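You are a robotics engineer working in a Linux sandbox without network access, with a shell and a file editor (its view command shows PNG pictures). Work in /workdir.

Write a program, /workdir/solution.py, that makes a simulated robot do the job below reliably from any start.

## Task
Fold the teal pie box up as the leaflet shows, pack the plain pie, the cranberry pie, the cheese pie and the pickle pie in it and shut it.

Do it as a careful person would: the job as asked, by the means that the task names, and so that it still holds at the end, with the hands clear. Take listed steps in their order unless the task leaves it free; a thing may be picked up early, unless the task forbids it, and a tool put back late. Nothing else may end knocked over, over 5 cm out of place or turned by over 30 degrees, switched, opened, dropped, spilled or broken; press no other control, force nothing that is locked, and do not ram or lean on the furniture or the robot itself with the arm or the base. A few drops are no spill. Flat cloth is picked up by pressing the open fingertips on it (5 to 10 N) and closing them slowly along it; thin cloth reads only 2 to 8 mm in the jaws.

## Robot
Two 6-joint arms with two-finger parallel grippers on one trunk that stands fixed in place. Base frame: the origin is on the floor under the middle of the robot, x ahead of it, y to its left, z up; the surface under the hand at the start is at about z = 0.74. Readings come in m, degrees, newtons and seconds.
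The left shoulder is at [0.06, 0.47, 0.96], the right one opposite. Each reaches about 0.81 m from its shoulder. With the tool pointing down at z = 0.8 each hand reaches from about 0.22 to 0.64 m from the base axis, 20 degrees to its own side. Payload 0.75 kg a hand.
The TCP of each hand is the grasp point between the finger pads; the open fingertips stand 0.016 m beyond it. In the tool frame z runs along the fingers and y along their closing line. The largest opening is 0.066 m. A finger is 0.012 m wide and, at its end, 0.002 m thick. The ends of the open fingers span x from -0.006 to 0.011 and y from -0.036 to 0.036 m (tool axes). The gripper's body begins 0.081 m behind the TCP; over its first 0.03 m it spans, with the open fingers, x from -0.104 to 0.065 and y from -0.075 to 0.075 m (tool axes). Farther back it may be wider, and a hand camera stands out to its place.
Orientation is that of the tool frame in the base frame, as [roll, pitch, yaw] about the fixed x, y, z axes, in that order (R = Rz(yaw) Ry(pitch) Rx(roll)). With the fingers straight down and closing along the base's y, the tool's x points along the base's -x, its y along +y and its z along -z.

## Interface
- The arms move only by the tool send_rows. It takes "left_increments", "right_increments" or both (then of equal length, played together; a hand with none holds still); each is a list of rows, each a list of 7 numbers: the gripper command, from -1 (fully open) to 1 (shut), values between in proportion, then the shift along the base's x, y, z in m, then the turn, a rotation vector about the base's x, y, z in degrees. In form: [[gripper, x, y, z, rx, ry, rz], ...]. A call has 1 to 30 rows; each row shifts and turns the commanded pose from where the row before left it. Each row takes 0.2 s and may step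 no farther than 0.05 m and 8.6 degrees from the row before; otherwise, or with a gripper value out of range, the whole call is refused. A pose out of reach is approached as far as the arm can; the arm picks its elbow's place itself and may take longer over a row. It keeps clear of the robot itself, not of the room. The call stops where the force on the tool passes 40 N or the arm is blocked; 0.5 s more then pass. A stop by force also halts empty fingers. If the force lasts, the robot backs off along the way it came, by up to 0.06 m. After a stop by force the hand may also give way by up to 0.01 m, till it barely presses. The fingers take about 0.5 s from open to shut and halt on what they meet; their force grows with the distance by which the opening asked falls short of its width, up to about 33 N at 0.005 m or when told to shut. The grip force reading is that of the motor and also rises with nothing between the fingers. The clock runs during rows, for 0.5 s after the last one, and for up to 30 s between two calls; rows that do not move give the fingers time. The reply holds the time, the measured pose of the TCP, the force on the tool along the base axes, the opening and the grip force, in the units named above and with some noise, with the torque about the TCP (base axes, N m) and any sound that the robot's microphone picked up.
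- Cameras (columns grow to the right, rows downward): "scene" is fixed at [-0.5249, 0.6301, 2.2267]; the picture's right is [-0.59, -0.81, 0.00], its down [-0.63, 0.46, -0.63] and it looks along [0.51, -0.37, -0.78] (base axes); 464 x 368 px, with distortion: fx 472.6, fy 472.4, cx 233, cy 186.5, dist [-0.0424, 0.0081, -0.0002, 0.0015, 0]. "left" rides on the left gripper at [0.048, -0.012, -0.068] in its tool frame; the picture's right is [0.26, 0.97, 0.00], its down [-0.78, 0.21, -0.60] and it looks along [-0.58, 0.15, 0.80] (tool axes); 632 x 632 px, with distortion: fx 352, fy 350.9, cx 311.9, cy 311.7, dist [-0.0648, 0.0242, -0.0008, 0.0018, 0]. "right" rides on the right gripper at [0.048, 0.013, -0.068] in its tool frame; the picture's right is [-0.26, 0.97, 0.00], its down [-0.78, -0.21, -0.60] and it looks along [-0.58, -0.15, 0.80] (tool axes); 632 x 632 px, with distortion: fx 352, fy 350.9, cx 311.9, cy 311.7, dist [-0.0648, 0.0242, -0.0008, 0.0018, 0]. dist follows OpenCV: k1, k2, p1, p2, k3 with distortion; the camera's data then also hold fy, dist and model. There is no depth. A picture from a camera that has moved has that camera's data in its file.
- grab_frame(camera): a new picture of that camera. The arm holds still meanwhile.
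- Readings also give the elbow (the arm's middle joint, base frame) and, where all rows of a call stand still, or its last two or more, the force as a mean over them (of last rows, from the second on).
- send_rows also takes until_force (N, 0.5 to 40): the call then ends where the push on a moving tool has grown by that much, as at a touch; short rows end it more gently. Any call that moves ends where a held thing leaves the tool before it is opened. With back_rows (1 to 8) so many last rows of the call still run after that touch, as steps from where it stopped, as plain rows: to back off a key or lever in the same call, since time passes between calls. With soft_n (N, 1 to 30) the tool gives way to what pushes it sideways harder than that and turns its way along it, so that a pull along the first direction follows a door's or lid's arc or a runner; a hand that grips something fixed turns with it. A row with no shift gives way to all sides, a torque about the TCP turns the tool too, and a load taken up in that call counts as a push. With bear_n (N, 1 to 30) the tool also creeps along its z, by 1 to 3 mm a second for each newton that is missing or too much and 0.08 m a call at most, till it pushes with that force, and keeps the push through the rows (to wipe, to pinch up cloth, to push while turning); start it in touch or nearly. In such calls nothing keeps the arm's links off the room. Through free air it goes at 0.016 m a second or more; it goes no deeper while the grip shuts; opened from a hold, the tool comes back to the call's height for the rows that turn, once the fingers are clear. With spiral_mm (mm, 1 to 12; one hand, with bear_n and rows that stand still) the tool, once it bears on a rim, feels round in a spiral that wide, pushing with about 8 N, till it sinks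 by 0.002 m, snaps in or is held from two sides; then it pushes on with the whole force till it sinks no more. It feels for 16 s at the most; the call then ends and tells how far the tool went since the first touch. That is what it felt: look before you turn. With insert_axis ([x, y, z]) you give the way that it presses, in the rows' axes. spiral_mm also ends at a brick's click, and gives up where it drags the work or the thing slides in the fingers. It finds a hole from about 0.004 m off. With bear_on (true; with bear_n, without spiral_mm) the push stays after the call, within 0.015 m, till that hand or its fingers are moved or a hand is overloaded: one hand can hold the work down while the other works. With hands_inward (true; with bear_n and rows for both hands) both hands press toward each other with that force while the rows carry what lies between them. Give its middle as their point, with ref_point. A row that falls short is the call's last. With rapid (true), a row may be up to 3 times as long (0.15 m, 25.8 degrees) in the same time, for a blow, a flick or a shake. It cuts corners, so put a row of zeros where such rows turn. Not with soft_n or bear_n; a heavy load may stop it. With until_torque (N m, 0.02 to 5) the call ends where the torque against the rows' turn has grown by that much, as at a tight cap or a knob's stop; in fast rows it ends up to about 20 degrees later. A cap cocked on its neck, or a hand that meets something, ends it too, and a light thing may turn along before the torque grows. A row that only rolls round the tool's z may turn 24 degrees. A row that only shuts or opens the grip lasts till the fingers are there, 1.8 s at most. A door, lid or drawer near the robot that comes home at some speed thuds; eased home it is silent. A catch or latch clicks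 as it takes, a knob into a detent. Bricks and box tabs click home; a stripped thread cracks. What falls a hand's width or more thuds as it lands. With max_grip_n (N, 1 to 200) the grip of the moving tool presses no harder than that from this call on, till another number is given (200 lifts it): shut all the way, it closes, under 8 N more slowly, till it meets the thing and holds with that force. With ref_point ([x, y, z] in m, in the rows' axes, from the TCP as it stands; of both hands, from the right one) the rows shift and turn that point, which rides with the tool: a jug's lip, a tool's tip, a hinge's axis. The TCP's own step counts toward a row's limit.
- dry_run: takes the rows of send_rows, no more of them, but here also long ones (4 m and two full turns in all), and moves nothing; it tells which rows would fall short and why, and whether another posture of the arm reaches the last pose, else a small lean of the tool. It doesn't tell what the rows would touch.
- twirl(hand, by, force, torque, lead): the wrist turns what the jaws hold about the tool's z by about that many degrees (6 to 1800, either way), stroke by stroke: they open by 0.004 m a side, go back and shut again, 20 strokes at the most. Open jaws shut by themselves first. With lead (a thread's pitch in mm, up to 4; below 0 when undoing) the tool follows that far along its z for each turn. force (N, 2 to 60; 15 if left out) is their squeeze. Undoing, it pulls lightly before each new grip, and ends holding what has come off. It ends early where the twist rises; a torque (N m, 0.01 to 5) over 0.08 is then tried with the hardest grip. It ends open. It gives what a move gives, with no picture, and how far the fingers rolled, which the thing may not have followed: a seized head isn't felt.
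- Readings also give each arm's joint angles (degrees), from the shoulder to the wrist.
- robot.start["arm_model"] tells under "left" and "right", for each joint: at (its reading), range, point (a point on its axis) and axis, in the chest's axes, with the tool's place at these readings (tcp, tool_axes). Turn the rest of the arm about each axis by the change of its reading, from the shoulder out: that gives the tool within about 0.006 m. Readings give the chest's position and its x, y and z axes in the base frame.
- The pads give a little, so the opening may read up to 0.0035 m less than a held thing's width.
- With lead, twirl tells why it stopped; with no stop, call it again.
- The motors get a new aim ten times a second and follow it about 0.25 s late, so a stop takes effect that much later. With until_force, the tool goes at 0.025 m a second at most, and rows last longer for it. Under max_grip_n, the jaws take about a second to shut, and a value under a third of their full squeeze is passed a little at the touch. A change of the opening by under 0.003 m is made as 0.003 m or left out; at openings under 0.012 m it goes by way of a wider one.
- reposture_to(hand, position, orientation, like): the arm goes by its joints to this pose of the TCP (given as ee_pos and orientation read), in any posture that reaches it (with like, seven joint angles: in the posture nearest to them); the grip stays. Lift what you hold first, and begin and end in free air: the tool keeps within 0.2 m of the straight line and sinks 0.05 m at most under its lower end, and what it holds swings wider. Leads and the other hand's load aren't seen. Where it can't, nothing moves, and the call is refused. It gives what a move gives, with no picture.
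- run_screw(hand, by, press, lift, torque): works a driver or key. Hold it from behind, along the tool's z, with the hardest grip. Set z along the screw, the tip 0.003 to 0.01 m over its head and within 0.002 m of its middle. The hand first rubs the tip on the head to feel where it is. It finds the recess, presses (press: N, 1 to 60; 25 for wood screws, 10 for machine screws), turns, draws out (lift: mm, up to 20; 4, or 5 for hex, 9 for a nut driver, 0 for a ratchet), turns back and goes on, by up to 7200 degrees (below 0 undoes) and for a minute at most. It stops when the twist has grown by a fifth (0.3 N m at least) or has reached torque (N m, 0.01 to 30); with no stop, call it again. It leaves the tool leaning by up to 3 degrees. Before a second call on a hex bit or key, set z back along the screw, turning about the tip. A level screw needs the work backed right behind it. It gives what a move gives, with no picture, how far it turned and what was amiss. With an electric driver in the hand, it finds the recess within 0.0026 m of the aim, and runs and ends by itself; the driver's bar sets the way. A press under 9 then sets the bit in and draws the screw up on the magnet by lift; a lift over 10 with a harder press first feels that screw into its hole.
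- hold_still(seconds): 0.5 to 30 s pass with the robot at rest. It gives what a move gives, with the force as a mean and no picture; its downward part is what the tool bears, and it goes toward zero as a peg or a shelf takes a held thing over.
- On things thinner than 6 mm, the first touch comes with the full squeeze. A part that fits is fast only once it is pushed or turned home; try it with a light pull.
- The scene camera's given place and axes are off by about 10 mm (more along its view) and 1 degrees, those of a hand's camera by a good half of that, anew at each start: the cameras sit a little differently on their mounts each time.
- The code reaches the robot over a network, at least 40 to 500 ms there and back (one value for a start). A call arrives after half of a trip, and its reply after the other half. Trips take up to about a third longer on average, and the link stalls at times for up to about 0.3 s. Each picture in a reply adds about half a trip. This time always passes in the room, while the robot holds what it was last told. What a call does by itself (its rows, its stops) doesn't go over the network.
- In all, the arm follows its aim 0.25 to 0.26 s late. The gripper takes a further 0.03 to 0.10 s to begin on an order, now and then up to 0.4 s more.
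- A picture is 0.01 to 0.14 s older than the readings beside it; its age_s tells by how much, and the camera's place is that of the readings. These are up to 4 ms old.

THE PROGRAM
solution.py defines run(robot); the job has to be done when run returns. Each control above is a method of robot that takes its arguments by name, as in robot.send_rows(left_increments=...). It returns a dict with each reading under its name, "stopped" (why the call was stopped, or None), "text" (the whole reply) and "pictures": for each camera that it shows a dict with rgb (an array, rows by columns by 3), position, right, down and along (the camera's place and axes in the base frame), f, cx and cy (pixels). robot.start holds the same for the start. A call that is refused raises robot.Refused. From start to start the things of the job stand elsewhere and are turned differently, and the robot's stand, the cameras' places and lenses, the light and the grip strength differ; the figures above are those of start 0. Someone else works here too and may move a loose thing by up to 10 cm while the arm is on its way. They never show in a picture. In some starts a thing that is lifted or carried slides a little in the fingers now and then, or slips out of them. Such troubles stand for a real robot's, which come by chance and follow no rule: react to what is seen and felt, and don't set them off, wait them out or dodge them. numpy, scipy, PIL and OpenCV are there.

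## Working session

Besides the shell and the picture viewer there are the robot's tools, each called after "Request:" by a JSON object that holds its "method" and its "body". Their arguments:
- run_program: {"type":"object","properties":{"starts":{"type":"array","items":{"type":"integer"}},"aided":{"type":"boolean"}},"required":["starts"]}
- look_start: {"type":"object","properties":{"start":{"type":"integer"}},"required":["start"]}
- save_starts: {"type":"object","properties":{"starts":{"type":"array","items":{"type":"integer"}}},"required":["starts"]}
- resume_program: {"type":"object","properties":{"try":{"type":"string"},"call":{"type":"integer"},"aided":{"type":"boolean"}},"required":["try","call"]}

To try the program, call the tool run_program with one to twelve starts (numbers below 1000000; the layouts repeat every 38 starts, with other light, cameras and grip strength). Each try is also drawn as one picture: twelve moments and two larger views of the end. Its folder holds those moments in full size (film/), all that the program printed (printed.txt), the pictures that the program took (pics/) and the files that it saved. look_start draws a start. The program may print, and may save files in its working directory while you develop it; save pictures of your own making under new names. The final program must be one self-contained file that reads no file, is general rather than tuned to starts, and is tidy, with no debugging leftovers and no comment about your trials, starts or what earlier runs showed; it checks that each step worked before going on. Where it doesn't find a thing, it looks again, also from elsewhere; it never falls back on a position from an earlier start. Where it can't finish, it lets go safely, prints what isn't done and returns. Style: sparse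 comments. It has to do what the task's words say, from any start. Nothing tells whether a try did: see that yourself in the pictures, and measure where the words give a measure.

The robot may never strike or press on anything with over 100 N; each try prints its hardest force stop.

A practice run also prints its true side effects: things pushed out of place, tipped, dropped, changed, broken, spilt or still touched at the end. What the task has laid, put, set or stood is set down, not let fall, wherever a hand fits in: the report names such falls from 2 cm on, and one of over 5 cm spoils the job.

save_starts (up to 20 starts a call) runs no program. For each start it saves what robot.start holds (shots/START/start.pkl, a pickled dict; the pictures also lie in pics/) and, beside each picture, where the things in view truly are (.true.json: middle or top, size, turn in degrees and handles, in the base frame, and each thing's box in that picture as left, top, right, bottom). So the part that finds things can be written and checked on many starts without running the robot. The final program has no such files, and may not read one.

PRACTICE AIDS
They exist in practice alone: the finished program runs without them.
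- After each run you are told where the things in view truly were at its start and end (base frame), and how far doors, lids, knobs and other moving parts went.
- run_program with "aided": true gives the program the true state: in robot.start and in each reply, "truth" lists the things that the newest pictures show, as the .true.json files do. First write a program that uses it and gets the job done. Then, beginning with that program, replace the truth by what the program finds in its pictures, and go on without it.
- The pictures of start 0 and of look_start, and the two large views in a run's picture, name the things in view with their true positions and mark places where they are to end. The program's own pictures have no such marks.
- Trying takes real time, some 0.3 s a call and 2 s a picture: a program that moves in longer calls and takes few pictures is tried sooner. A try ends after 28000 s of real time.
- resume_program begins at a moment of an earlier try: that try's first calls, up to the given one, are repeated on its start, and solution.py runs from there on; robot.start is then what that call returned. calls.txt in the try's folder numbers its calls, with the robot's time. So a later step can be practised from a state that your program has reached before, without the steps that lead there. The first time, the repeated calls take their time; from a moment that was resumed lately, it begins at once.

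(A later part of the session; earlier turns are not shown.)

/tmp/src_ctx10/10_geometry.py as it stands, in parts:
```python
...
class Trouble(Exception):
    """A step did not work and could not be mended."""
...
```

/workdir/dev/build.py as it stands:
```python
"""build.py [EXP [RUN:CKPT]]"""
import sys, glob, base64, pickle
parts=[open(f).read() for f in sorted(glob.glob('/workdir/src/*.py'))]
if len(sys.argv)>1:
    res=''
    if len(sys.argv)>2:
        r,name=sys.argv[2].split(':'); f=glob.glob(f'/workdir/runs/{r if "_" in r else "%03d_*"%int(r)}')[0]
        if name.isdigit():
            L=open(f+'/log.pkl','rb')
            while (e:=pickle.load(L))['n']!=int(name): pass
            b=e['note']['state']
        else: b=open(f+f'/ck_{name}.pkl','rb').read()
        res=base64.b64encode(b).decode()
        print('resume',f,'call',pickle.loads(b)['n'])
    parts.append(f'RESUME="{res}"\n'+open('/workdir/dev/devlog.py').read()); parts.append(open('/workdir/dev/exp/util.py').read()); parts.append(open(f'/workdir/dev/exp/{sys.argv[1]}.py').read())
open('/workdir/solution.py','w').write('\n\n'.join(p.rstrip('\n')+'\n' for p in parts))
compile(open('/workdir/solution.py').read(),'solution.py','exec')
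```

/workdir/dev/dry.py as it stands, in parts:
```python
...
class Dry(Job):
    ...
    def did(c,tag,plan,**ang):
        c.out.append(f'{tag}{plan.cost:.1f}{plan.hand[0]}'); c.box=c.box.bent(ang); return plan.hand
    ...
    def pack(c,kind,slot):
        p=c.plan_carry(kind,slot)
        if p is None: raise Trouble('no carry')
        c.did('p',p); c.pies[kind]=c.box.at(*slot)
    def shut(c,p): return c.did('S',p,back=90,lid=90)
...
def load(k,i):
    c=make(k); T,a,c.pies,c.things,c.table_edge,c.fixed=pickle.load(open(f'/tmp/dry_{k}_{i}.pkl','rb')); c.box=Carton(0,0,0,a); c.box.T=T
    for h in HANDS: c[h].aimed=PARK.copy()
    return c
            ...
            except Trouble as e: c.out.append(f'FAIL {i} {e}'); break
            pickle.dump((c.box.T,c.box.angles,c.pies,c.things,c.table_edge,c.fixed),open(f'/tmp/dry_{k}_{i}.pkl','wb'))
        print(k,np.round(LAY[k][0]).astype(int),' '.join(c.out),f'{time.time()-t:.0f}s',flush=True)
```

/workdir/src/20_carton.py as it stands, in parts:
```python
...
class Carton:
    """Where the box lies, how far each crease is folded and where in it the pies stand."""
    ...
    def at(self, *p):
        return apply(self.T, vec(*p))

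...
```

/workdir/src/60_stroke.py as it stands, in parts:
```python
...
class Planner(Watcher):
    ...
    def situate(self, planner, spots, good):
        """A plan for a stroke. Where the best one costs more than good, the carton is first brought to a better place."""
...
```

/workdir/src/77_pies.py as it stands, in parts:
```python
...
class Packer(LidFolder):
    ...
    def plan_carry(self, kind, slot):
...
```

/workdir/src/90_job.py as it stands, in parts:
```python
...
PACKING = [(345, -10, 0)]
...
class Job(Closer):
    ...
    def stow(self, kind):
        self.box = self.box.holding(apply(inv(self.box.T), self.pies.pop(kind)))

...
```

```bash
cd /workdir && cat src/77_pies.py src/80_close.py src/90_job.py
```

```text
# ---------------------------------------------------------------- the pies

PIE_FORCE, PIE_WIDTH = 4.0, 2 * PIE_RADIUS
PACKED_TOP = CARD + PIE_HEIGHT
SLOTS = [vec(x, y, PACKED_TOP) for y in (38, -34) for x in (36, -36)]


def pie_grasp(top, heading, tilt):
    """The tool's pose with upright pads on the sides of a pie."""
    R = rot(Z * heading) @ rot(Y * tilt) @ aim(-Z, X)
    return pose(top - Z * 14 - R @ vec(TIP_X, 0, TIP_Z - 7.5), R)


def carry_stops(box, source, target, tilt, headings):
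    """Above the pie, round it, shut; up, across and down; open and away."""
    way = np.linspace(source, target, 7)
    P = box.outline()
    below = P[np.linalg.norm(P[:, None, :2] - np.linspace(source, target, 30)[:, :2], axis=-1).min(1) < 60, 2]
    level = max(below.max(initial=0), PIE_TOP + 5) + 16 + PIE_HEIGHT
    first, last = pie_grasp(source, headings[0], tilt), pie_grasp(target, headings[1], tilt)
    across = [pie_grasp(vec(*p[:2], level), heading, tilt) for p, heading in zip(way, np.linspace(*headings, 7))]
    return [Stop(T, opening, NO_FORCE, box) for T, opening in [
        (shifted(first, Z * 55), MAX_OPEN), (first, MAX_OPEN), (shifted(first, Z * 12), PIE_WIDTH), *((T, PIE_WIDTH) for T in across),
        (shifted(last, Z * 25), PIE_WIDTH), (last, PIE_WIDTH + 9), (shifted(last, Z * 30), PIE_WIDTH + 9),
        (shifted(last, Z * 70), PIE_WIDTH + 9)]]


class Packer(LidFolder):
    def pie_grasps(self, hand, top, tilt, opening):
        """The headings, best first with their costs, from which a hand gets at a pie."""
        headings, found = np.arange(-180, 180, 15.0), []
        ends = np.array([pie_grasp(top, heading, tilt) for heading in headings])
        room = np.minimum(*(ease(inverses(hand, pose(Z * z) @ ends) - self[hand].errors[:6]) for z in (0, 70)))
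        for heading, T, slack in zip(headings[room > 3], ends[room > 3], room[room > 3]):
            stops = [Stop(shifted(T, Z * z), opening, NO_FORCE, self.box) for z in (0, 25)]
            Q = self.joints_along(hand, stops)
            gap = -1 if Q is None else self.room_along(hand, Q, stops, ["floor"])
            if gap >= 0:
                found.append((6 / slack + 3 / (gap + 2), heading))
        return sorted(found)[:5]

    def plan_carry(self, kind, slot):
        source, groups = self.pies.pop(kind), []
        for hand in HANDS:
            options = []
            for tilt in range(-42, 43, 7):
                picks = self.pie_grasps(hand, source, tilt, MAX_OPEN)
                options += [(a + b + (tilt / 45) ** 2 + abs(end - start) / 400, 0,
                             lambda box, how=(tilt, (start, end)): carry_stops(box, self.pies.get(kind, source), box.at(*slot), *how))
                            for b, heading in (self.pie_grasps(hand, self.box.at(*slot), tilt, PIE_WIDTH + 9) if picks else ())
                            for a, start in picks for end in (heading - 360, heading, heading + 360) if abs(end - start) < 200]
            groups.append((hand, options, ["floor"], None, 6))
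        plan = self.best_of(groups)
        self.pies[kind] = source
        return plan

    def has_pie(self, hand):
        return self[hand].grip == 0 and PIE_WIDTH - 15 < self[hand].opening < PIE_WIDTH + 4

    def set_down(self, hand, down):
        self.move(hand, [shifted(down, Z * 14)], step=5, carrying=True)
        self.home_in(hand, 1.5, carrying=True)
        self.move(hand, [down], step=2.5, carrying=True)
        self.grip(hand, PIE_WIDTH + 9, 3)
        self.move(hand, [shifted(down, Z * z) for z in (30, 70)], step=5)

    def carry(self, plan, kind, slot):
        """Takes a pie where it is seen and sets it down in its slot, or puts it back if the way there is cut short."""
        hand, arm = plan.hand, self[plan.hand]
        self.take_up(plan)
        top, share = fit_pie(self.look(hand), self.pies[kind], 3.0)
        if share < 0.4 or np.linalg.norm(top - self.pies[kind]) > 16:
            raise Astray(f"the {kind} pie is not where it was")
        self.pies[kind] = top
        way = [stop.T for stop in plan.stops(self.box)]
        self.move(hand, [shifted(way[1], Z * 28)], step=5)
        self.home_in(hand, 1.5)
        self.move(hand, way[1:2], step=4)
        self.grip(hand, 0, 8, max_grip_n=PIE_FORCE)
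        taken, held = arm.T, apply(inv(arm.T), top)
        try:
            for part, step in ((way[2:3], 4), (way[3:-4], 12), ([], 0)):
                if not self.has_pie(hand):
                    raise Astray(f"the {kind} pie is not in the fingers")
                if part:
                    self.move(hand, part, step=step, turn=4, carrying=True)
            view = self.look(hand)
            top, share = fit_pie(view, apply(arm.T, held), 4.0)
            self.pies[kind] = top if share > 0.3 else apply(arm.T, held)
            self.observe(hand, view)
            turn = way[-3][:3, :3]
            self.set_down(hand, pose(self.box.at(*slot) - turn @ apply(inv(arm.T), self.pies[kind]), turn))
            self.pies[kind] = self.box.at(*slot)
        except Astray:
            if self.has_pie(hand):
                self.move(hand, [shifted(T, Z * (way[3] - T)[2, 3]) for T in (arm.T, taken)], step=10, carrying=True)
                self.set_down(hand, taken)
                self.pies[kind] = apply(taken, held)
            else:
                self.pies[kind] = vec(*apply(arm.T, held)[:2], PIE_TOP)
            raise
# ---------------------------------------------------------------- shutting the lid

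LID_AJAR = 70.0
# The front hand's tilt, place and push; the rear hand's tilt and downward push.
SHUTTING = ((30, -115, 0, 29, 3), (30, -100, 1.5, 29, 3), (30, -90, 3, 29, 3), (34, -82, 4.5, 29, 4), (40, -76, 6, 29, 5),
            (42, -75, 6, 29, 6), (42, -75, 6, 26, 8), (42, -75, 6, 23, 10), (42, -76, 6, 20, 12), (42, -78, 6, 17, 12),
            (42, -86, 3, 15, 11), (42, -110, 0, 14, 10), (42, -130, 0, 10, 12), (42, -130, 0, 8, 15))


def fork(end, tilt, yaw, flip):
    """A tool orientation in the box frame that points at the rear (end 1) or front (-1) with one finger over the other, and the lower finger."""
    R = rot(Z * yaw) @ aim(vec(0, -end * sin(tilt), -cos(tilt)), flip * X)
    return R, -end * flip


def rear_stops(box, u, yaw, flip):
    """The lower finger sets the back wall upright; then the hand turns about it, and the upper finger brings the lid over."""
    def stop(tilt, y, force, back=90.0, z=36.0):
        R, low = fork(1, tilt, yaw * tilt / 70, flip)
        T = pose(vec(u, y, z) - R @ fingertip(MAX_OPEN, low), R)
        tip = apply(T, fingertip(MAX_OPEN + 2 * TIP_THICK, -low)) - vec(0, 91.5 + 44.9 * cos(back), CARD / 2 + 44.9 * sin(back))
        shape = box.bent({"back": back, "lid": max(atan(tip[2], tip[1]) + 1 - back, box.angles["lid"])})
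        return Stop(box.T @ T, MAX_OPEN, box.way(0, -force, 0) - Z * 3 * cos(tilt) * (force > 0), shape, -box.way(*Y))

    back, lid = box.angles["back"], box.angles["lid"]
    far = 132 + 44.9 * cos(back) + (100 - 44.9 * sin(back)) / np.tan(np.radians(np.clip(back + lid, 40, 89)))
    return [stop(68, far, 0, back)] + [stop(68, y, f, b) for y, f, b in zip(np.linspace(far - 18, 93, 5), (0, 1, 2, 4, 7), np.linspace(back, 90, 5))] + \
        [stop(tilt, 93, force) for tilt, force in ((60, 8), (52, 8), (44, 7), (37, 5), (31, 3))]


def fence_stops(box, u, yaw, flip):
    """The shut fingers stand against the front wall."""
    R = box.T[:3, :3] @ fork(-1, 46, yaw, flip)[0]
    T = touching(box, "front", u, -124, R, 0, 0)
    return [Stop(shifted(T, box.way(0, -25, 30)), 0, NO_FORCE, box), Stop(shifted(T, box.way(0, -6, 0)), 0, NO_FORCE, box), Stop(T, 0, NO_FORCE, box)]


def horn_stops(box, u, yaw, flip):
    """The back of the shut fingers pushes the flap's edge in over the front wall and leads it down like a shoehorn."""
    def stop(tilt, y, force, z=58.0):
        R, low = fork(-1, tilt, yaw, flip)
        return Stop(box.T @ pose(vec(u, y, z) - R @ fingertip(2 * TIP_THICK, -low), R), 0, box.way(0, force, 0), box)

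    return [stop(32, -140, 0, 62)] + [stop(*row[:3]) for row in SHUTTING] + [stop(42, -150, 0, 90)]


def press_stops(box, u, yaw, flip):
    """The rear hand turns on about its lower finger, so that the upper one presses the lid down; the last three stops leave it."""
    def stop(tilt, forward, down, y=93.0, z=36.0):
        R, low = fork(1, tilt, yaw * tilt / 70, flip)
        shape = box.bent({"back": 90, "lid": np.interp(tilt, [8, 31], [90, LID_AJAR]), "flap": 90})
        return Stop(box.T @ pose(vec(u, y, z) - R @ fingertip(MAX_OPEN, low), R), MAX_OPEN, box.way(0, -forward, -down), shape)

    return [stop(tilt, force + 1, down) for _, _, force, tilt, down in SHUTTING] + \
        [stop(10, 0, 0, 98, 40), stop(14, 0, 0, 110, 70), stop(25, 0, 0, 135, 115)]


class Closer(Packer):
    def plan_shut(self):
        """Plans for the rear and the front hand, with the joint cost in the first; None if either has none."""
        ajar = {"back": 90, "lid": LID_AJAR}
        hows = [(abs(u) / 30 + (yaw / 20) ** 2, (u, yaw, flip)) for u in (0, -20, 20) for yaw in range(-20, 21, 10) for flip in (-1, 1)]
        rear, front = HANDS[::1 if cos(self.box.yaw) > 0 else -1]
        pushes = self.choose(rear, [(k, -how[2], lambda box, how=how: rear_stops(box, *how) + press_stops(box, *how)) for k, how in hows],
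                             ["back", "lid"], tries=30)
        guides = self.choose(front, [(k, 0, lambda box, how=how: fence_stops(box, *how) + horn_stops(box.bent(ajar | {"flap": 90}), *how))
                                     for k, how in hows], ["front", "ridge", "inner", "flap", "lid"], tries=30)
        return pushes and guides and pushes._replace(cost=(pushes.cost + guides.cost) / 2, hold=guides)

    def shut(self, plan):
        """Brings the lid over with its wings inside the sides, tucks the flap in and presses the lid home."""
        rear, front, count = plan.hand, plan.hold.hand, len(SHUTTING)
        self.take_up(plan._replace(hold=None))
        self.observe(rear)
        pushes = plan.stops(self.box)[:-count - 3]
        fence = self.begin(plan.hold)[:3]
        self.stroke(front, fence)
        self.duet({rear: pushes, front: [fence[-1]._replace(push=-0.8 * stop.push * [1, 1, 0]) for stop in pushes]})
        self.box = self.box.bent({"back": 90, "lid": LID_AJAR})
        guides = plan.hold.stops(self.box)[3:]
        self.stroke(front, [fence[1], guides[0]])
        self.observe(front)
        guides, pushes = plan.hold.stops(self.box)[4:], plan.stops(self.box)[-count - 3:]
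        extra, turn = np.zeros((2, 3)), self.box.T[:3, :3]
        for push, guide in zip(pushes[:count], guides):
            self.duet({hand: [stop._replace(T=shifted(stop.T, turn @ e))] for hand, stop, e in zip((rear, front), (push, guide), extra)}, 4)
            lags = np.array([self[rear].lag, self[front].lag]) @ turn - extra
            lags[1, 1] -= lags[0, 1]
            extra = np.clip(extra + 0.6 * lags * [0, 1, 1], [[0, -9, -12], [0, -5, -5]], [[0, 5, 5], [0, 12, 12]])
        self.pause(20)
        self.duet({rear: pushes[count:], front: guides[-1:] * 3})
        self.box = self.box.bent({"lid": 90, "flap": 90})
        return front
# ---------------------------------------------------------------- the job

# Places (x, y, yaw) at which the arms get at the carton well.
NEAR_SIDE, FAR_SIDE, MIDDLE = [(430, 70, 28), (440, 10, -28)], [(335, 60, 24), (335, 20, -24)], [(385, 45, -4)]
PACKING = [(345, -10, 0)]
LID_RANGE = {"back": (0, 95), "lid": (0, 100)}


class Job(Closer):
    def recover(self, doubts):
        """Draws the hands back and finds the carton anew."""
        for _ in range(3):
            try:
                for hand in sorted(HANDS, key=lambda h: h in self.holding):
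                    self.back_off(hand)
                hand = min(HANDS, key=lambda h: np.linalg.norm(SHOULDER[h] - self.box.T[:3, 3]))
                self.park(self.other(hand))
                return self.inspect(hand, doubts, 2)
            except Astray as error:
                last = error
        raise Trouble(last)

    def work(self, what, done, doubts, stroke, tries=6):
        """Makes strokes, looking at the result of each, until a step is seen to be done."""
        self.in_vain = []
        for attempt in range(tries + 1):
            before = self.box.angles
            if done(before):
                return
            if attempt == tries:
                raise Trouble(what)
            try:
                hand = stroke(before, attempt)
                self.back_off(hand)
                self.inspect(hand, doubts)
                self.wary = True
            except Astray:
                self.recover(doubts)
                self.wary = False
            gained = sum(abs(self.box.angles[crease] - before[crease]) for crease in doubts) > 5
            self.in_vain = [] if gained or self.last_way is None else self.in_vain + [self.last_way]

    def edge_height(self, edge):
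        return self.box.point(edge.panel, *edge.places[0][0])[2] - TABLE - CARD / 2

    def fold_side(self, s):
        edge, spots = side_edge(s), FAR_SIDE if s * cos(self.box.yaw) > 0 else NEAR_SIDE

        def stroke(angles, attempt):
            angle = angles[edge.crease]
            if angle < 6:
                return self.nip(self.situate(lambda: self.plan_nip(edge, 36, min(16 + attempt / 2, 18)), spots, 1.6))
            peak = 147 if angle < 70 else np.clip(147 + 1.4 * (90 - angle), 150, 158)
            return self.hook(self.situate(lambda: self.plan_hook(edge, peak), spots, 2.2), 30)

        self.work(f"the {edge.crease} wall is not up", lambda a: a[edge.crease] > 84,
                  {edge.crease: (0, 108)} | {ear + SIGN[s]: (-60, 20) for ear in ("fear", "bear")}, stroke, 9)

    def fold_ear(self, ear):
        self.work(f"the {ear} ear is not in", lambda a: a[ear] > 68, {ear: (-60, 105)},
                  lambda _, attempt: self.sweep(self.situate(lambda: self.plan_ear(ear, min(134 + 4 * attempt, 146)), MIDDLE, 1.45), 8))

    def fold_front(self):
        def stroke(angles, attempt):
            self.fixed = set()
            if self.edge_height(front_edge(0)) < 6:
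                return self.nip(self.situate(lambda: self.plan_nip(front_edge(26), 20, min(11 + attempt, 14)), MIDDLE, 1.3))
            if angles["front"] < 35:
                return self.hook(self.situate(lambda: self.plan_hook(front_edge(7), 90), MIDDLE, 1.2), 3)
            return self.roll(self.situate(self.plan_roll, MIDDLE, 1.0))

        self.work("the front wall is not locked", lambda a: self.fixed and a["front"] > 80,
                  {"front": (0, 99), "ridge": (0, 99), "inner": (0, 108)}, stroke, 9)

    def raise_lid(self):
        edge = lid_edge("lid", {"back": 11, "flap": 5})

        def stroke(angles, attempt):
            if self.edge_height(edge) < 24:
                return self.nip(self.situate(lambda: self.plan_nip(edge, min(30 + 3 * attempt, 39), 8), MIDDLE, 1.1))
            return self.play_plan(self.situate(lambda: self.plan_raise(min(6 + attempt, 10)), MIDDLE, 1.3), -6, 30)

        self.work("the back wall is not up", lambda a: a["back"] > 33, LID_RANGE | {"flap": (-30, 45)}, stroke)

    def fold_hem(self, panel, enough, bend):
        def stroke(angles, attempt):
            if angles[panel] < 58 or panel == "flap":
                return self.play_plan(self.situate(lambda: self.plan_bend(panel, bend + 2 * attempt), MIDDLE, 1.4), -6, 3)
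            return self.play_plan(self.situate(lambda: self.plan_clamp(panel, min(160 + 2 * attempt, 168)), MIDDLE, 1.6), -3, 10)

        self.work(f"the lid's {panel} is not folded in", lambda a: a[panel] > enough, LID_RANGE | {panel: (-15, 120)}, stroke)

    def slots(self):
        shoulder = min(SHOULDER.values(), key=lambda p: np.linalg.norm(p - self.pies[PIES[-1]]))
        return sorted(SLOTS, key=lambda slot: -np.linalg.norm(self.box.at(*slot) - shoulder))

    def stow(self, kind):
        self.box = self.box.holding(apply(inv(self.box.T), self.pies.pop(kind)))

    def plan_packing(self):
        """The dearest of the plans for the pies and for the lid after them; None if one of them has none."""
        box, pies, plans = self.box, dict(self.pies), [self.plan_shut()]
        for kind, slot in zip(PIES, self.slots()):
            if plans[-1]:
                plans.append(self.plan_carry(kind, slot))
                self.pies[kind] = self.box.at(*slot)
                self.stow(kind)
        self.box, self.pies = box, pies
        return plans[-1] and max(plans, key=lambda plan: plan.cost)

    def pack(self, kind, slot):
        def miss():
            return np.linalg.norm((self.pies[kind] - self.box.at(*slot))[:2])

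        for _ in range(6):
            source = self.pies[kind]
            try:
                plan = self.situate(lambda: self.plan_carry(kind, slot), PACKING, np.inf)
                self.carry(plan, kind, slot)
                self.pies[kind], share = fit_pie(self.look(plan.hand), self.pies[kind])
                if share > 0.3 and miss() < 12:
                    return self.stow(kind)
            except Astray:
                self.recover({})
            if not self.seek_pies([kind], [self.pies[kind], source, (source + self.box.at(*slot)) / 2]):
                break
            if miss() < 12:
                return self.stow(kind)
        raise Trouble(f"the {kind} pie is not packed")

    def pack_pies(self):
        for hand in HANDS:
            self.let_go(hand)
        self.situate(self.plan_packing, PACKING, 3.6)
        for kind, slot in zip(PIES, self.slots()):
            self.pack(kind, slot)

    def shut_lid(self):
        self.work("the lid is not shut", lambda a: a["back"] + a["lid"] > 177, {"back": (21, 96), "lid": (0, 99), "flap": (-9, 100)},
                  lambda *_: self.shut(self.situate(self.plan_shut, PACKING, 1.5)), 3)

    def steps(self):
        far = lambda: 1 if cos(self.box.yaw) > 0 else -1
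        return [
            ("finding the things", self.survey),
            ("folding up the sides", lambda: [self.fold_side(s * far()) for s in (1, -1)]),
            ("folding in the front ears", lambda: [self.fold_ear("fear" + n) for n in SIGN.values()]),
            ("locking the front wall", self.fold_front),
            ("folding in the back ears", lambda: [self.fold_ear("bear" + n) for n in SIGN.values()]),
            ("raising the back wall", self.raise_lid),
            ("folding the wings", lambda: [self.fold_hem("wing" + n, 89, 124) for n in SIGN.values()]),
            ("folding the flap", lambda: self.fold_hem("flap", 48, 106)),
            ("packing the pies", self.pack_pies),
            ("shutting the lid", self.shut_lid),
        ]

    def withdraw(self):
        for act in (self.back_off, self.park):
            for hand in sorted(HANDS, key=lambda h: h in self.holding):
                try:
                    act(hand)
                except Trouble as error:
                    print(f"The {hand} hand is not clear: {error}")


def run(robot):
    job = Job(robot)
    steps = job.steps()
    for index, (_, step) in enumerate(steps):
        try:
            step()
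        except (Trouble, robot.Refused) as error:
            print(f"Stopped: {error}. Not done: {', '.join(name for name, _ in steps[index:])}.")
            break
    else:
        print("The box is folded, packed and shut.")
    if job.box is not None:
        job.withdraw()
```

```bash
cd /workdir && cat src/50_survey.py src/38_room.py; cat dev/devlog.py dev/exp/util.py dev/exp/full.py
```

```text
# ---------------------------------------------------------------- getting about

PARK = vec(0, -25, 108, 0, 80, 0)
ORIENTATIONS = np.array([aim(slant(heading, tilt), vec(cos(spin), sin(spin), 0)) for tilt in range(0, 57, 7)
                         for heading in np.linspace(0, 360, 1 + int(45 * sin(tilt)), endpoint=False)
                         for spin in range(0, 360, 12)])
SIGHT = unit(vec(-0.3, 0, 0.95))  # the middle of what a hand's camera sees past its fingers, in the tool frame


class Cell(Rig):
    """The arms and what they know of the room."""

    def __init__(self, robot):
        super().__init__(robot)
        self.random = np.random.default_rng(0)
        self.box, self.things, self.pies, self.table_edge = None, [], {}, 0.0

    @property
    def fixtures(self):
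        return [PLATFORM] + self.things + [pie_block(top) for top in self.pies.values()]

    def other(self, hand):
        return HANDS[hand == "left"]

    def clearance(self, hand, Q, opening=None, blocks=None, partner=None, table=True):
        """For each set of joint readings, the least gap to the room, the carton and the other arm."""
        arm, mate = self[hand], self[self.other(hand)]
        Q = np.atleast_2d(Q)
        opening = arm.grip if opening is None else opening
        P, radius = body(hand, Q + arm.error_at(Q[len(Q) // 2]), opening)
        blocks = self.fixtures + panel_blocks(self.box) if blocks is None else blocks
        q = mate.aimed if partner is None else partner
        others, other_radius = body(mate.hand, q + mate.error_at(q), mate.grip)
        gap = np.minimum(gap_to_blocks(P[:, 2:], radius[2:], blocks), P[:, 2:, 2] - radius[2:] - table * TABLE).min(1)
        return np.min([gap, gap_between(P, radius, others[0], other_radius).min(1) - 15, gap_to_self(hand, Q, opening)], 0)

    def route(self, hand, goal, margin=25.0):
        """Stations in joint space that lead to the goal in free air."""
        start = self[hand].aimed
        ends = self.clearance(hand, [start, goal])
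        tcp = chains(hand, [start, goal])[:, 6, :3, 3]

        def free(a, b):
            Q = np.linspace(a, b, int(np.abs(b - a).max() / 1.5) + 3)
            away = np.linalg.norm(chains(hand, Q)[:, 6, None, :3, 3] - tcp, axis=-1)
            need = np.minimum(margin, (ends - 2 + 0.15 * away).min(1))
            return all((self.clearance(hand, Q[k::3]) >= need[k::3]).all() for k in range(3))

        if free(start, goal):
            return [goal]
        arm = self[hand]
        trees = [[(start, [start])], [(goal, [goal])]]
        for attempt in range(400):
            grown, rest = trees[attempt % 2], trees[1 - attempt % 2]
            q, path = grown[self.random.integers(len(grown))]
            lift = self.random.normal([0, 0, 50], [20, 20, 30] if attempt < 40 else 50)
            if attempt < 12 or self.random.random() < 0.6:
                new = arm.joints_for(pose(lift) @ arm.pose_at(q) @ pose(-Z * self.random.uniform(0, 60)), q)
            else:
                new = q + (PARK - q) * self.random.random(6) * 0.6
            if joint_margin(new) < min(1, joint_margin(q)) or not free(q, new):
                continue
            grown.append((new, path + [new]))
            for q, tail in sorted(rest, key=lambda node: np.abs(node[0] - new).max())[:2]:
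                if free(new, q):
                    path = (path + [new] + tail[::-1])[::-1 if attempt % 2 else 1]
                    stations, i = [], 0
                    while i < len(path) - 1:
                        i = next((j for j in range(len(path) - 1, i + 1, -1) if free(path[i], path[j])), i + 1)
                        stations.append(path[i])
                    return stations
        raise Astray(f"no free way for the {hand} arm")

    def home_in(self, hand, within=2.5, **options):
        """In free air: closes what gap is left to the hand's goal."""
        arm = self[hand]
        goal = arm.aimed
        for _ in range(3):
            if np.linalg.norm(arm.lag) < within:
                break
            arm.recount()
            self.play({hand: self.swing(hand, [goal])}, **options)

    def go(self, hand, goal, grip=None, margin=25.0):
        self.play({hand: self.swing(hand, self.route(hand, goal, margin), grip)}, max_grip_n=FULL_FORCE)
        self.home_in(hand)

    def park(self, hand):
        self.go(hand, PARK)

    def vantages(self, hand, target, distance, cost, count=1, margin=35.0):
        """Joint angles from which the hand's camera sees a point, best first by cost(lines of sight) and by the way there."""
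        arm, mate, R = self[hand], self[self.other(hand)], ORIENTATIONS
        sights = R @ SIGHT
        eyes = target - sights * distance
        Q = inverses(hand, poses(eyes - R @ arm.mount[:3, 3], R)) - arm.errors[:6]
        costs = cost(sights) + (np.abs(Q - arm.aimed) * [1.3, 1.3, 1, 0.7, 0.8, 0.5]).max(1) / 100
        order = np.argsort(costs)
        order = order[(ease(Q) > 8)[order]]
        others, radius = body(mate.hand, mate.aimed, mate.grip)
        found = []
        for chunk in np.array_split(order, len(order) // 60 + 1)[:25]:
            if len(chunk) == 0 or len(found) >= count:
                break
            line = eyes[chunk, None] + sights[chunk, None] * np.linspace(0, distance - 40, 8)[:, None]
            free = (self.clearance(hand, Q[chunk], MAX_OPEN) > margin) & (gap_between(line, 0, others[0], radius).min(1) > 15)
            for i in chunk[free]:
                if all(sights[i] @ sights[j] < 0.95 for j in found):
                    found.append(i)
        return list(Q[found[:count]])

    def look_at(self, hand, target, distance, sight=-Z):
        """A picture of a point, seen as nearly along a line of sight as the arm can; None if it cannot."""
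        for q in self.vantages(hand, target, distance, lambda sights: 12 * (1 - sights @ unit(sight))):
            self.go(hand, q, MAX_OPEN)
            return self.look(hand)
        return None

    def viewpoints(self, hand, count):
        """Joint angles from which the hand's camera sees the blank, chosen to tell the most about the arm's errors."""
        arm, options = self[hand], []
        outward = atan(*(self.box.T[:3, 3] - SHOULDER[hand])[1::-1])
        for _ in range(4000):
            spin = self.random.uniform(-180, 180)
            R = aim(slant(outward + self.random.normal(0, 70), self.random.uniform(0, 55)), vec(cos(spin), sin(spin), 0))
            sight = R @ SIGHT
            target = self.box.at(self.random.uniform(-50, 50), self.random.uniform(-90, 130), 0)
            T = pose(target - sight * self.random.uniform(190, 330) - R @ arm.mount[:3, 3], R)
            q = inverse(hand, T)
            if sight[2] < -0.6 and joint_margin(q) > 8 and abs(q[5]) < 140 and abs(q[3]) < 80 and q[4] > 20:
                options.append(q)
            if len(options) >= 150:
                break
        options = np.array(options).reshape(-1, 6)
        options = list(options[self.clearance(hand, options, partner=PARK) > 55])
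        effects = []
        for q in options:
            J = np.radians(jacobian(hand, q)) / vec(1, 1, 1, 0.004, 0.004, 0.004)[:, None]
            effects.append(np.c_[J, J[:, 1:5] * gravity_torque(hand, q)])
        cov, chosen = np.diag(ARM_SD ** 2), []
        for _ in range(count):
            gains = [cov @ E.T @ np.linalg.solve(E @ cov @ E.T + np.eye(6), E @ cov) for E in effects]
            weights = sum(E[:3].T @ E[:3] for E in effects)
            best = int(np.argmax([np.trace(G @ weights) * all(q is not p for p in chosen) for G, q in zip(gains, options)]))
            cov = cov - gains[best]
            chosen.append(options[best])
        tour = [arm.aimed]
        while chosen:
            tour.append(chosen.pop(int(np.argmin([np.abs(q - tour[-1]).max() for q in chosen]))))
        return tour[1:]

    def calibrate(self):
        """Finds the blank and, from pictures of it, the errors of both arms. False if it was not made out well enough."""
        first = {name: self.look(name) for name in ("scene", *HANDS)}
        guess = blank_guesses(sum(table_map(v) for v in first.values()), np.arange(-180, 180, 4.0), 1)[0]
        self.box = Carton(*guess[1:])
        self.things = [block(np.eye(4), (500, -700, 0), (900, 700, 1000))]
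        sightings, mounts = [], {}
        for hand in HANDS:
            views = [first[hand]]
            for q in self.viewpoints(hand, 6):
                self.go(hand, q, MAX_OPEN, margin=45)
                views.append(self.look(hand))
                seen = sight_blank(views[-1], self.box.yaw + np.arange(-12, 13, 4.0))
                if seen:
                    relative, _, info = seen
                    sightings.append((hand, self[hand].joints, relative, info["cov"][-6:, -6:]))
            mounts[hand] = fit_mount(hand, views)
            self.go(hand, PARK, margin=45)
        if any(sum(s[0] == hand for s in sightings) < 4 for hand in HANDS):
            return False
        arms, self.box, misses = solve_arms(sightings, mounts, self.box)
        for hand, (errors, mount) in arms.items():
            self[hand].errors, self[hand].mount = errors, mounted(hand, mount)
        return (misses > 12).sum() <= 1

    def seek_leaflet(self, views):
        """The leaflet's stand as obstacles; a wall behind the blank if it is not made out."""
        for hand in HANDS:
            target = self.box.T[:3, 3] + vec(250, 0, 120)
            views += filter(None, [self.look_at(hand, target, 420, vec(1, -SHOULDER[hand][1] / 2000, -0.9))])
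            self.park(hand)
            foot = find_leaflet(views)
            if foot is not None:
                return leaflet_blocks(foot)
        return leaflet_blocks(pose((self.box.outline()[:, 0].max() + 10, self.box.T[1, 3], TABLE)))

    def seek_pies(self, kinds, spots):
        """Looks round the spots until it has found the pies of the given kinds. False if it does not."""
        others = [top for kind, top in self.pies.items() if kind not in kinds] + [self.box.at(*top) for top in self.box.cargo]
        for spot in spots:
            hand = min(HANDS, key=lambda h: np.linalg.norm(SHOULDER[h] - spot) + 150 * (h == "left"))
            self.park(self.other(hand))
            for distance in (350, 280):
                view = self.look_at(hand, spot, distance)
                found = [f for f in find_pies(view, spot) if all(np.linalg.norm(f[0] - top) > 25 for top in others)] if view else []
                if not found:
                    break
                spot = np.mean([top for top, _ in found], 0)
            if len(found) >= len(kinds):
                pairs = linear_sum_assignment([[unlike[PIES.index(kind)] for _, unlike in found] for kind in kinds])
                self.pies |= {kinds[i]: found[j][0] for i, j in zip(*pairs)}
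                return True
        return False

    def survey(self):
        if not (self.calibrate() or self.calibrate()):
            raise Trouble("the blank was not found")
        scene = self.look("scene")
        scene.T = fit_carton([scene], self.box, (12.0, 1.2), (0.01, 0.01), reaches=(16, 10, 6, 4, 3, 3))[1][0]
        self.table_edge = min(near_edge(scene), self.box.outline()[:, 0].min())
        self.things = self.seek_leaflet([scene])
        if not self.seek_pies(PIES, [vec(x, y, PIE_TOP) for y in (-260, -420, -100, 450, 150) for x in (400, 280, 520)]):
            raise Trouble("the pies were not found")
        self.things.append(tray_block(np.array(list(self.pies.values()))))
# ---------------------------------------------------------------- keeping clear

def chains(hand, Q):
    """The frames of the joints and of the TCP for many sets of joint angles at once."""
    Q = np.atleast_2d(Q)
    T, frames = np.tile(pose(SHOULDER[hand]), (len(Q), 1, 1)), []
    for j, (link, axis) in enumerate(zip(LINKS, JOINT_AXES)):
        a, b = (0, 1) if axis[2] else (2, 0)
        step = np.tile(pose(link), (len(Q), 1, 1))
        step[:, a, a] = step[:, b, b] = cos(Q[:, j])
        step[:, b, a], step[:, a, b] = sin(Q[:, j]), -sin(Q[:, j])
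        T = T @ step
        frames.append(T)
    return np.stack(frames + [T @ pose(Z * FLANGE_TO_TCP)], 1)


def inverses(hand, T):
    """Joint angles for many TCP poses at once."""
    w = T[..., :3, 3] - WRIST_TO_TCP * T[..., :3, 2] - SHOULDER[hand]
    bend = np.degrees(np.arccos(np.clip(((w * w).sum(-1) - UPPER_ARM ** 2 - FOREARM ** 2) / (2 * UPPER_ARM * FOREARM), -1, 1)))
    q1, q3 = atan(w[..., 1], w[..., 0]), bend + atan(59.55, 300)
    q2 = atan(np.hypot(w[..., 0], w[..., 1]), w[..., 2]) - atan(FOREARM * sin(bend), UPPER_ARM + FOREARM * cos(bend)) - atan(59.55, 300)
    forearm = Rotation.from_euler("ZY", np.stack([q1, q2 + q3], -1).reshape(-1, 2), degrees=True).as_matrix()
    W = forearm.reshape(*q1.shape, 3, 3).swapaxes(-1, -2) @ T[..., :3, :3]
    return np.stack([q1, q2, q3, atan(W[..., 1, 2], W[..., 0, 2]), atan(np.hypot(W[..., 0, 2], W[..., 1, 2]), W[..., 2, 2]),
                     atan(W[..., 2, 1], -W[..., 2, 0])], -1)


def poses(p, R):
    T = np.zeros((*np.broadcast_shapes(p.shape[:-1], R.shape[:-2]), 4, 4))
    T[..., :3, :3], T[..., :3, 3], T[..., 3, 3] = R, p, 1
    return T


def ease(Q):
    """Degrees left before a joint limit, the stretched elbow or the straight wrist."""
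    return np.minimum(Q - vec(-175, -104, 24, -150, 15, -170), vec(175, 70, 178, 150, 126, 170) - Q).min(-1)


def finger_hull(depths):
    return np.array([(x, y, TIP_Z - d) for d in depths for x in (-1.7 - 0.362 * d, 7.9 + 0.206 * d)
                     for y in (0, TIP_THICK + 0.425 * min(d, 63))])


HULL, FINE_HULL = finger_hull((0, 5, 11, 17, 24, 32, 41, 51, 63, 78)), finger_hull(np.arange(0, 60, 0.7))


def finger_points(opening, fingers=(-1, 1), hull=HULL):
    """Points on the fingers' edges, in the tool frame."""
    return np.vstack([(hull + Y * opening / 2) * [1, s, 1] for s in fingers])


# frame, centre and radius of the balls that stand for the arm
BALLS = [(1, (0, 0, z), 42) for z in (0, 75, 150, 225, 300)] + [(2, (0, 0, z), 38) for z in (0, 55, 110, 165, 220, 260, 300)] + [
    (6, (0, 0, -165), 36), (6, (0, 0, -128), 38), (6, (-80, 0, -108), 26), (6, (-48, 0, -122), 24), (6, (44, 0, -98), 23),
    (6, (48, 0, -74), 12), (6, (-100, 0, -120), 17)] + [(6, (0, y, -101), 21) for y in (-57, -29, 0, 29, 57)] + [
    (6, (x, y, -86), 5) for x in (-14, 14) for y in (-73, 73)] + [
    (6, (x, y, -88), 5) for x in (-99, -65, 62) for y in (-18, 18)]
BALL_FRAME, BALL_CENTRE, BALL_RADIUS = (np.array(c) for c in zip(*BALLS))
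ON_HAND, BULKY = BALL_FRAME == 6, np.flatnonzero(BALL_RADIUS > 20)[9:]
COARSE = np.r_[3:len(BALLS), len(BALLS) + np.flatnonzero(np.tile(np.isin(TIP_Z - HULL[:, 2], (0, 24, 51, 78)), 2))]


def body(hand, Q, opening):
    """Centres and radii of the balls and finger points for each set of true joint angles."""
    tips = finger_points(opening)
    F = chains(hand, Q)[:, np.r_[BALL_FRAME, [6] * len(tips)]]
    return np.einsum("nkij,kj->nki", F[..., :3, :3], np.vstack([BALL_CENTRE, tips])) + F[..., :3, 3], \
        np.r_[BALL_RADIUS, np.zeros(len(tips))]


def block(T, low, high):
    """An obstacle: a box between two corners in the frame T."""
    low, high = vec(*low), vec(*high)
    return inv(T @ pose((low + high) / 2)), (high - low) / 2


def panel_blocks(carton, skip=()):
    return [block(T, (*outline.min(0), -CARD / 2), (*outline.max(0), CARD / 2))
            for (name, T), outline in zip(carton.frames().items(), OUTLINES) if name not in skip and name[:3] != "tab"] + \
        [pie_block(carton.at(*top)) for top in carton.cargo]


def pie_block(top):
    """An upright cylinder."""
    return pose(Z * PIE_HEIGHT / 2 - top), vec(PIE_RADIUS, PIE_HEIGHT / 2)


def gap_to_blocks(P, radius, blocks):
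    gap = np.full(P.shape[:-1], np.inf)
    for T, half in blocks:
        p = np.abs(apply(T, P))
        d = (p if len(half) == 3 else np.stack([np.hypot(p[..., 0], p[..., 1]), p[..., 2]], -1)) - half
        gap = np.minimum(gap, np.linalg.norm(np.maximum(d, 0), axis=-1) + np.minimum(d.max(-1), 0))
    return gap - radius


def gap_between(P, radius, others, other_radius):
    d2 = (P * P).sum(-1)[..., None] + (others * others).sum(-1) - 2 * P @ others.T
    return (np.sqrt(np.maximum(d2, 0)) - other_radius).min(-1) - radius


PLATFORM = block(np.eye(4), (-400, -700, 0), (177, 700, 840))


def gap_to_self(hand, Q, opening):
    """For each set of joint commands, the gap to the platform and the arm's own base, into which the robot will not go."""
    P, radius = body(hand, Q, opening)
    base = np.linalg.norm(P[:, 12:] - SHOULDER[hand], axis=-1) - radius[12:] - 105
    return np.minimum(gap_to_blocks(P[:, 2:], radius[2:], [PLATFORM]).min(1), base.min(1))
import pickle as _pk, base64 as _b64
np.set_printoptions(precision=1, suppress=True, linewidth=200)
_OUT=open('dev.txt','a'); _print=print
def print(*a,**k): k.pop('flush',0); _print(*a,file=_OUT,flush=True,**k)
class Logged:
    def __init__(s, robot):
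        s.robot, s.start, s.Refused, s.f, s.n, s.truth, s.note, s.tag = robot, robot.start, robot.Refused, open('log.pkl', 'wb'), 0, {}, None, None
        s.put('start', {}, robot.start)
    def put(s, name, kw, r):
        for t in r.get('truth', []) or []: s.truth[t['name'].replace('teal pie box ', '')] = dict(t, n=s.n)
        r = dict(r); r['pictures'] = {k: dict(c, rgb=cv2.imencode('.png', c['rgb'], [cv2.IMWRITE_PNG_COMPRESSION,1])[1].ravel()) for k, c in r.get('pictures', {}).items()}
        _pk.dump(dict(name=name, kw=kw, reply=r, n=s.n, tag=s.tag, note=s.note() if s.note else None), s.f); s.f.flush()
    def __getattr__(s, name):
        def call(**kw):
            r = getattr(s.robot, name)(**kw); s.n += 1; s.put(name, kw, r)
            for l in r["text"].splitlines():
                if "out of reach" in l or not l.startswith(("left","right","clock","chest","taken","truth","stops so far")) and "stops so far" not in l: print(s.n,"!",l[:150])
            return r
        return call
def _state(c):
    d={k:v for k,v in c.__dict__.items() if k not in ('robot','arms','box','last_views')}
    d['arms']={h:dict(c[h].__dict__) for h in HANDS}; d['box']=None if c.box is None else (c.box.T,dict(c.box.angles)); d['n']=c.robot.n; d['truth']=c.robot.truth
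    return d
def ckpt(c,name):
    _pk.dump(_state(c),open(f'ck_{name}.pkl','wb')); print(c.robot.n,'CKPT',name)
def begin(robot,cls=None):
    robot=Logged(robot); c=(cls or Cell)(robot)
    if RESUME:
        d=_pk.loads(_b64.b64decode(RESUME)); robot.n=d.pop('n'); robot.truth=d.pop('truth')
        for h,a in d.pop('arms').items(): c[h].__dict__.update(a)
        if 'left_ee_pos' in robot.start:
            if robot.start.get('clock',0)>0: [c[h].update(robot.start) for h in HANDS]
        T,ang=d.pop('box'); c.box=Carton(0,0,0,ang); c.box.T=T; d.pop('verbose',0); d.pop('fixtures',0); c.__dict__.update(d); [c.look(h) for h in HANDS if hasattr(robot.robot,"grab_frame") and not globals().get("QUICK")]
    robot.note=lambda:dict(state=_pk.dumps(_state(c)),box=None if c.box is None else (c.box.T.copy(),dict(c.box.angles)),**{h:dict(errors=c[h].errors,mount=c[h].mount,aimed=c[h].aimed,command=c[h].command) for h in HANDS})
    return c
TNAME={'side-':'left side','side+':'right side','fear-':'left front ear','fear+':'right front ear','bear-':'left back ear','bear+':'right back ear','front':'front wall','ridge':'wall top','inner':'inner wall','back':'back wall','lid':'lid','wing-':'left lid wing','wing+':'right lid wing','flap':'lid flap'}
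_LAST={}
def tangles(c,skip=()):
    """only what changed"""
    t=c.robot.truth; n=c.robot.n
    b=t.get('teal pie box'); now={k:round(t[v]['now']) for k,v in TNAME.items() if v in t and t[v]['n']==n}
    if b and b['n']==n: now['box']=f"{b['centre'][0]*1000:.0f},{b['centre'][1]*1000:.0f},{b['yaw']:.0f}{'/%d'%b['tilt'] if b['tilt'] else ''}"
    out=' '.join(f'{k}={v}' for k,v in now.items() if _LAST.get(k,0)!=v and k not in skip); _LAST.update(now); return out
FING={}
def show(c,tag,cam=None):
    if cam: c.look(cam)
    s=' | '.join(f"{h[0]} tip {apply(inv(c.box.T),c[h].tip(FING.get(h,0)))} lag {inv(c.box.T)[:3,:3]@apply(c[h].goal-c[h].T,Z*TIP_Z)} F {inv(c.box.T)[:3,:3]@c[h].force}" for h in HANDS if np.abs(c[h].aimed-PARK).max()>1)
    print(c.robot.n,tag,s,'||',tangles(c) if cam else '')
import time as _t, traceback as _tb
def lagof(c,h): return inv(c.box.T)[:3,:3]@c[h].lag
I=lambda v:np.round(v).astype(int).tolist()
def desc(c,plan):
    if plan is None: return print('no plan')
    s=plan.stops(c.box); T=inv(c.box.T)@s[1].T; Q=c.joints_along(plan.hand,s); hold=plan.hold
    print(f'PLAN {plan.cost:.2f} {plan.hand[0]}{plan.finger:+d} at {I(T[:3,3])} z {I(T[:3,2]*100)} y {I(T[:3,1]*100)} ease {-1 if Q is None else ease(Q).min():.0f}', '' if hold is None else f'hold {I(hold[:2,3])}')
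def truths(c):
    t=c.robot.truth; return {k:t[n]['now'] for k,n in TNAME.items() if n in t and t[n]['n']==c.robot.n}
class Dev(Job):
    verbose=False
    def say(c,*a): print(c.robot.n,*a,flush=True)
    def inspect(c,hand,doubts,least=1):
        n=c.robot.n; c.robot.tag=('inspect',doubts)
        try: super().inspect(hand,doubts,least)
        finally: c.robot.tag=None
        t=truths(c); a=c.box.angles
        c.say('SEE',hand[0],I(c.box.T[:2,3]),round(c.box.yaw),' '.join(f'{k}={a[k]:.0f}/{t.get(k,np.nan):.0f}'+'!'*int(abs(a[k]-t.get(k,a[k]))>4.5) for k in CREASES if k in doubts and k not in c.fixed or abs(a[k]-t.get(k,a[k]))>4.5),'||',tangles(c,doubts))
    def observe(c,hand,view=None):
        T=c.box.T; c.robot.tag=('observe',)
        try: super().observe(hand,view)
        finally: c.robot.tag=None
        d=inv(T)@c.box.T
        if np.linalg.norm(d[:2,3])>4 or abs(d[1,0])>0.035: c.say('  moved',hand[0],d[:2,3],round(atan(d[1,0],d[0,0]),1),tangles(c))
    def pause(c,s):
        if s:
            h=next((h for h in HANDS if h in c.holding),None) or 'left'; w=c.other(h); c.look('scene'); c.say('  peak',tangles(c),'lag',lagof(c,w))
        super().pause(s)
    def drive(c,hand,stops,**k):
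        ok=super().drive(hand,stops,**k)
        if not ok or k.get('follow'): c.look('scene'); c.say('  drive',ok,'lag',lagof(c,hand),tangles(c))
        return ok
    def take_up(c,plan): print(c.robot.n,end=' '); desc(c,plan); super().take_up(plan)
    def recover(c,doubts): c.say('RECOVER',_tb.format_exc().splitlines()[-1][:150]); super().recover(doubts)
    def slide_box(c,T): c.say('SLIDE to',I(T[:2,3]),round(atan(T[1,0],T[0,0]))); return super().slide_box(T)
    def work(c,what,*a):
        c.say('==',what); super().work(what,*a)
    def carry(c,plan,kind,slot):
        p=lambda:I(np.array(c.robot.truth[kind+' pie']['centre'])*1000) if kind+' pie' in c.robot.truth else None
        c.say('CARRY',kind,I(c.pies[kind]),p())
        try: super().carry(plan,kind,slot)
        except Astray as e: c.say('  astray',e); raise
def tr(c,cam,tag=''):
    c.look(cam); print(c.robot.n,tag,'||',tangles(c))
def job(robot,first=0,last=99):
    t0=_t.time(); c=begin(robot,Dev)
    for i,(name,step) in enumerate(c.steps()):
        if first<=i<=last:
            try: step()
            except Exception as e:
                c.say('FAILED',name,repr(e)); 
                if not isinstance(e,Trouble): print(*_tb.format_exc().splitlines()[-7:-1],sep='\n')
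                break
            ckpt(c,f's{i}')
    else: c.say('DONE')
    c.withdraw(); c.look('scene'); _LAST.clear(); c.say('END',tangles(c),f'real {_t.time()-t0:.0f}')
    return c
def run(robot): job(robot)
```

```bash
cd /workdir && python3 - <<'E'
s=open('dev/dry.py').read()
s=s.replace("c.did('p',p); c.pies[kind]=c.box.at(*slot)","c.did('p',p); c.pies[kind]=c.box.at(*slot); c.stow(kind)")
s=s.replace("""        p=c.plan_carry(kind,slot)
        if p is None: raise Trouble('no carry')
""","""        p=c.situate(lambda: c.plan_carry(kind, slot), PACKING, np.inf)
""")
s=s.replace("T,a,c.pies,c.things,c.table_edge,c.fixed=pickle.load(open(f'/tmp/dry_{k}_{i}.pkl','rb')); c.box=Carton(0,0,0,a); c.box.T=T","T,a,c.pies,c.things,c.table_edge,c.fixed,cg=pickle.load(open(f'/tmp/dry_{k}_{i}.pkl','rb')); c.box=Carton(0,0,0,a); c.box.T=T; c.box.cargo=cg")
s=s.replace("c.table_edge,c.fixed),open","c.table_edge,c.fixed,c.box.cargo),open")
open('dev/dry.py','w').write(s)
E
python3 dev/build.py full && (timeout 500 python3 dev/dry.py 0 8 > /tmp/d1.txt 2>&1 & timeout 500 python3 dev/dry.py 24 31 > /tmp/d2.txt 2>&1; wait; cat /tmp/d1.txt /tmp/d2.txt)
```

```text
0 [440 121  34] [l>325,100,34] n1.8l h1.2l [l>415,60,24] n1.6r h2.3r [l>385,40,-0] e1.3r e1.3r n1.2r h0.8r R1.0r e1.1l e1.4l n1.0l U1.3l [l>370,60,-8] b1.4l c1.1l [l>385,40,-0] b1.0l c1.8l b1.0l [l>340,0,-0] p3.4r p2.6r p2.7r p2.5r S0.4l 102s
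8 [274  69  31] n2.2l h1.2l [l>340,60,32] n2.0r h2.8r [l>355,40,8] e1.4r e1.2r n1.0r h0.7r R1.0r e1.0l [r>415,-40,16] e1.9l n0.8l [r>340,40,0] U1.2l [l>385,40,16] b1.1l c0.9l b0.8l [l>385,0,-8] c1.1l b0.8l p3.8r p3.6r p3.0r p2.9r S0.9l 145s
24 [323 184  -7] n1.7l h2.0l [l>325,240,32] n2.3r h4.5r [l>355,200,-16] e2.2r [l>355,180,8] e2.0r n1.2r h1.1r [l>340,100,0] R1.3r e1.0l [l>370,80,0] e2.0l n1.0l U1.2l b1.1l c1.0l b1.6l c1.3l b0.9l [l>340,80,16] p3.8l p4.1r p4.1r p3.2r S0.8l 184s
Traceback (most recent call last):
  File "/workdir/dev/dry.py", line 47, in <module>
    try: step()
         ~~~~^^
  File "/workdir/dev/dry.py", line 9, in survey
    tops=[vec(t[0],t[1],PIE_TOP)+rot(Z*(t[2]+a))@vec(62,0,0) for a in (45,135,225,315)]
              ~^^^
TypeError: 'NoneType' object is not subscriptable
```

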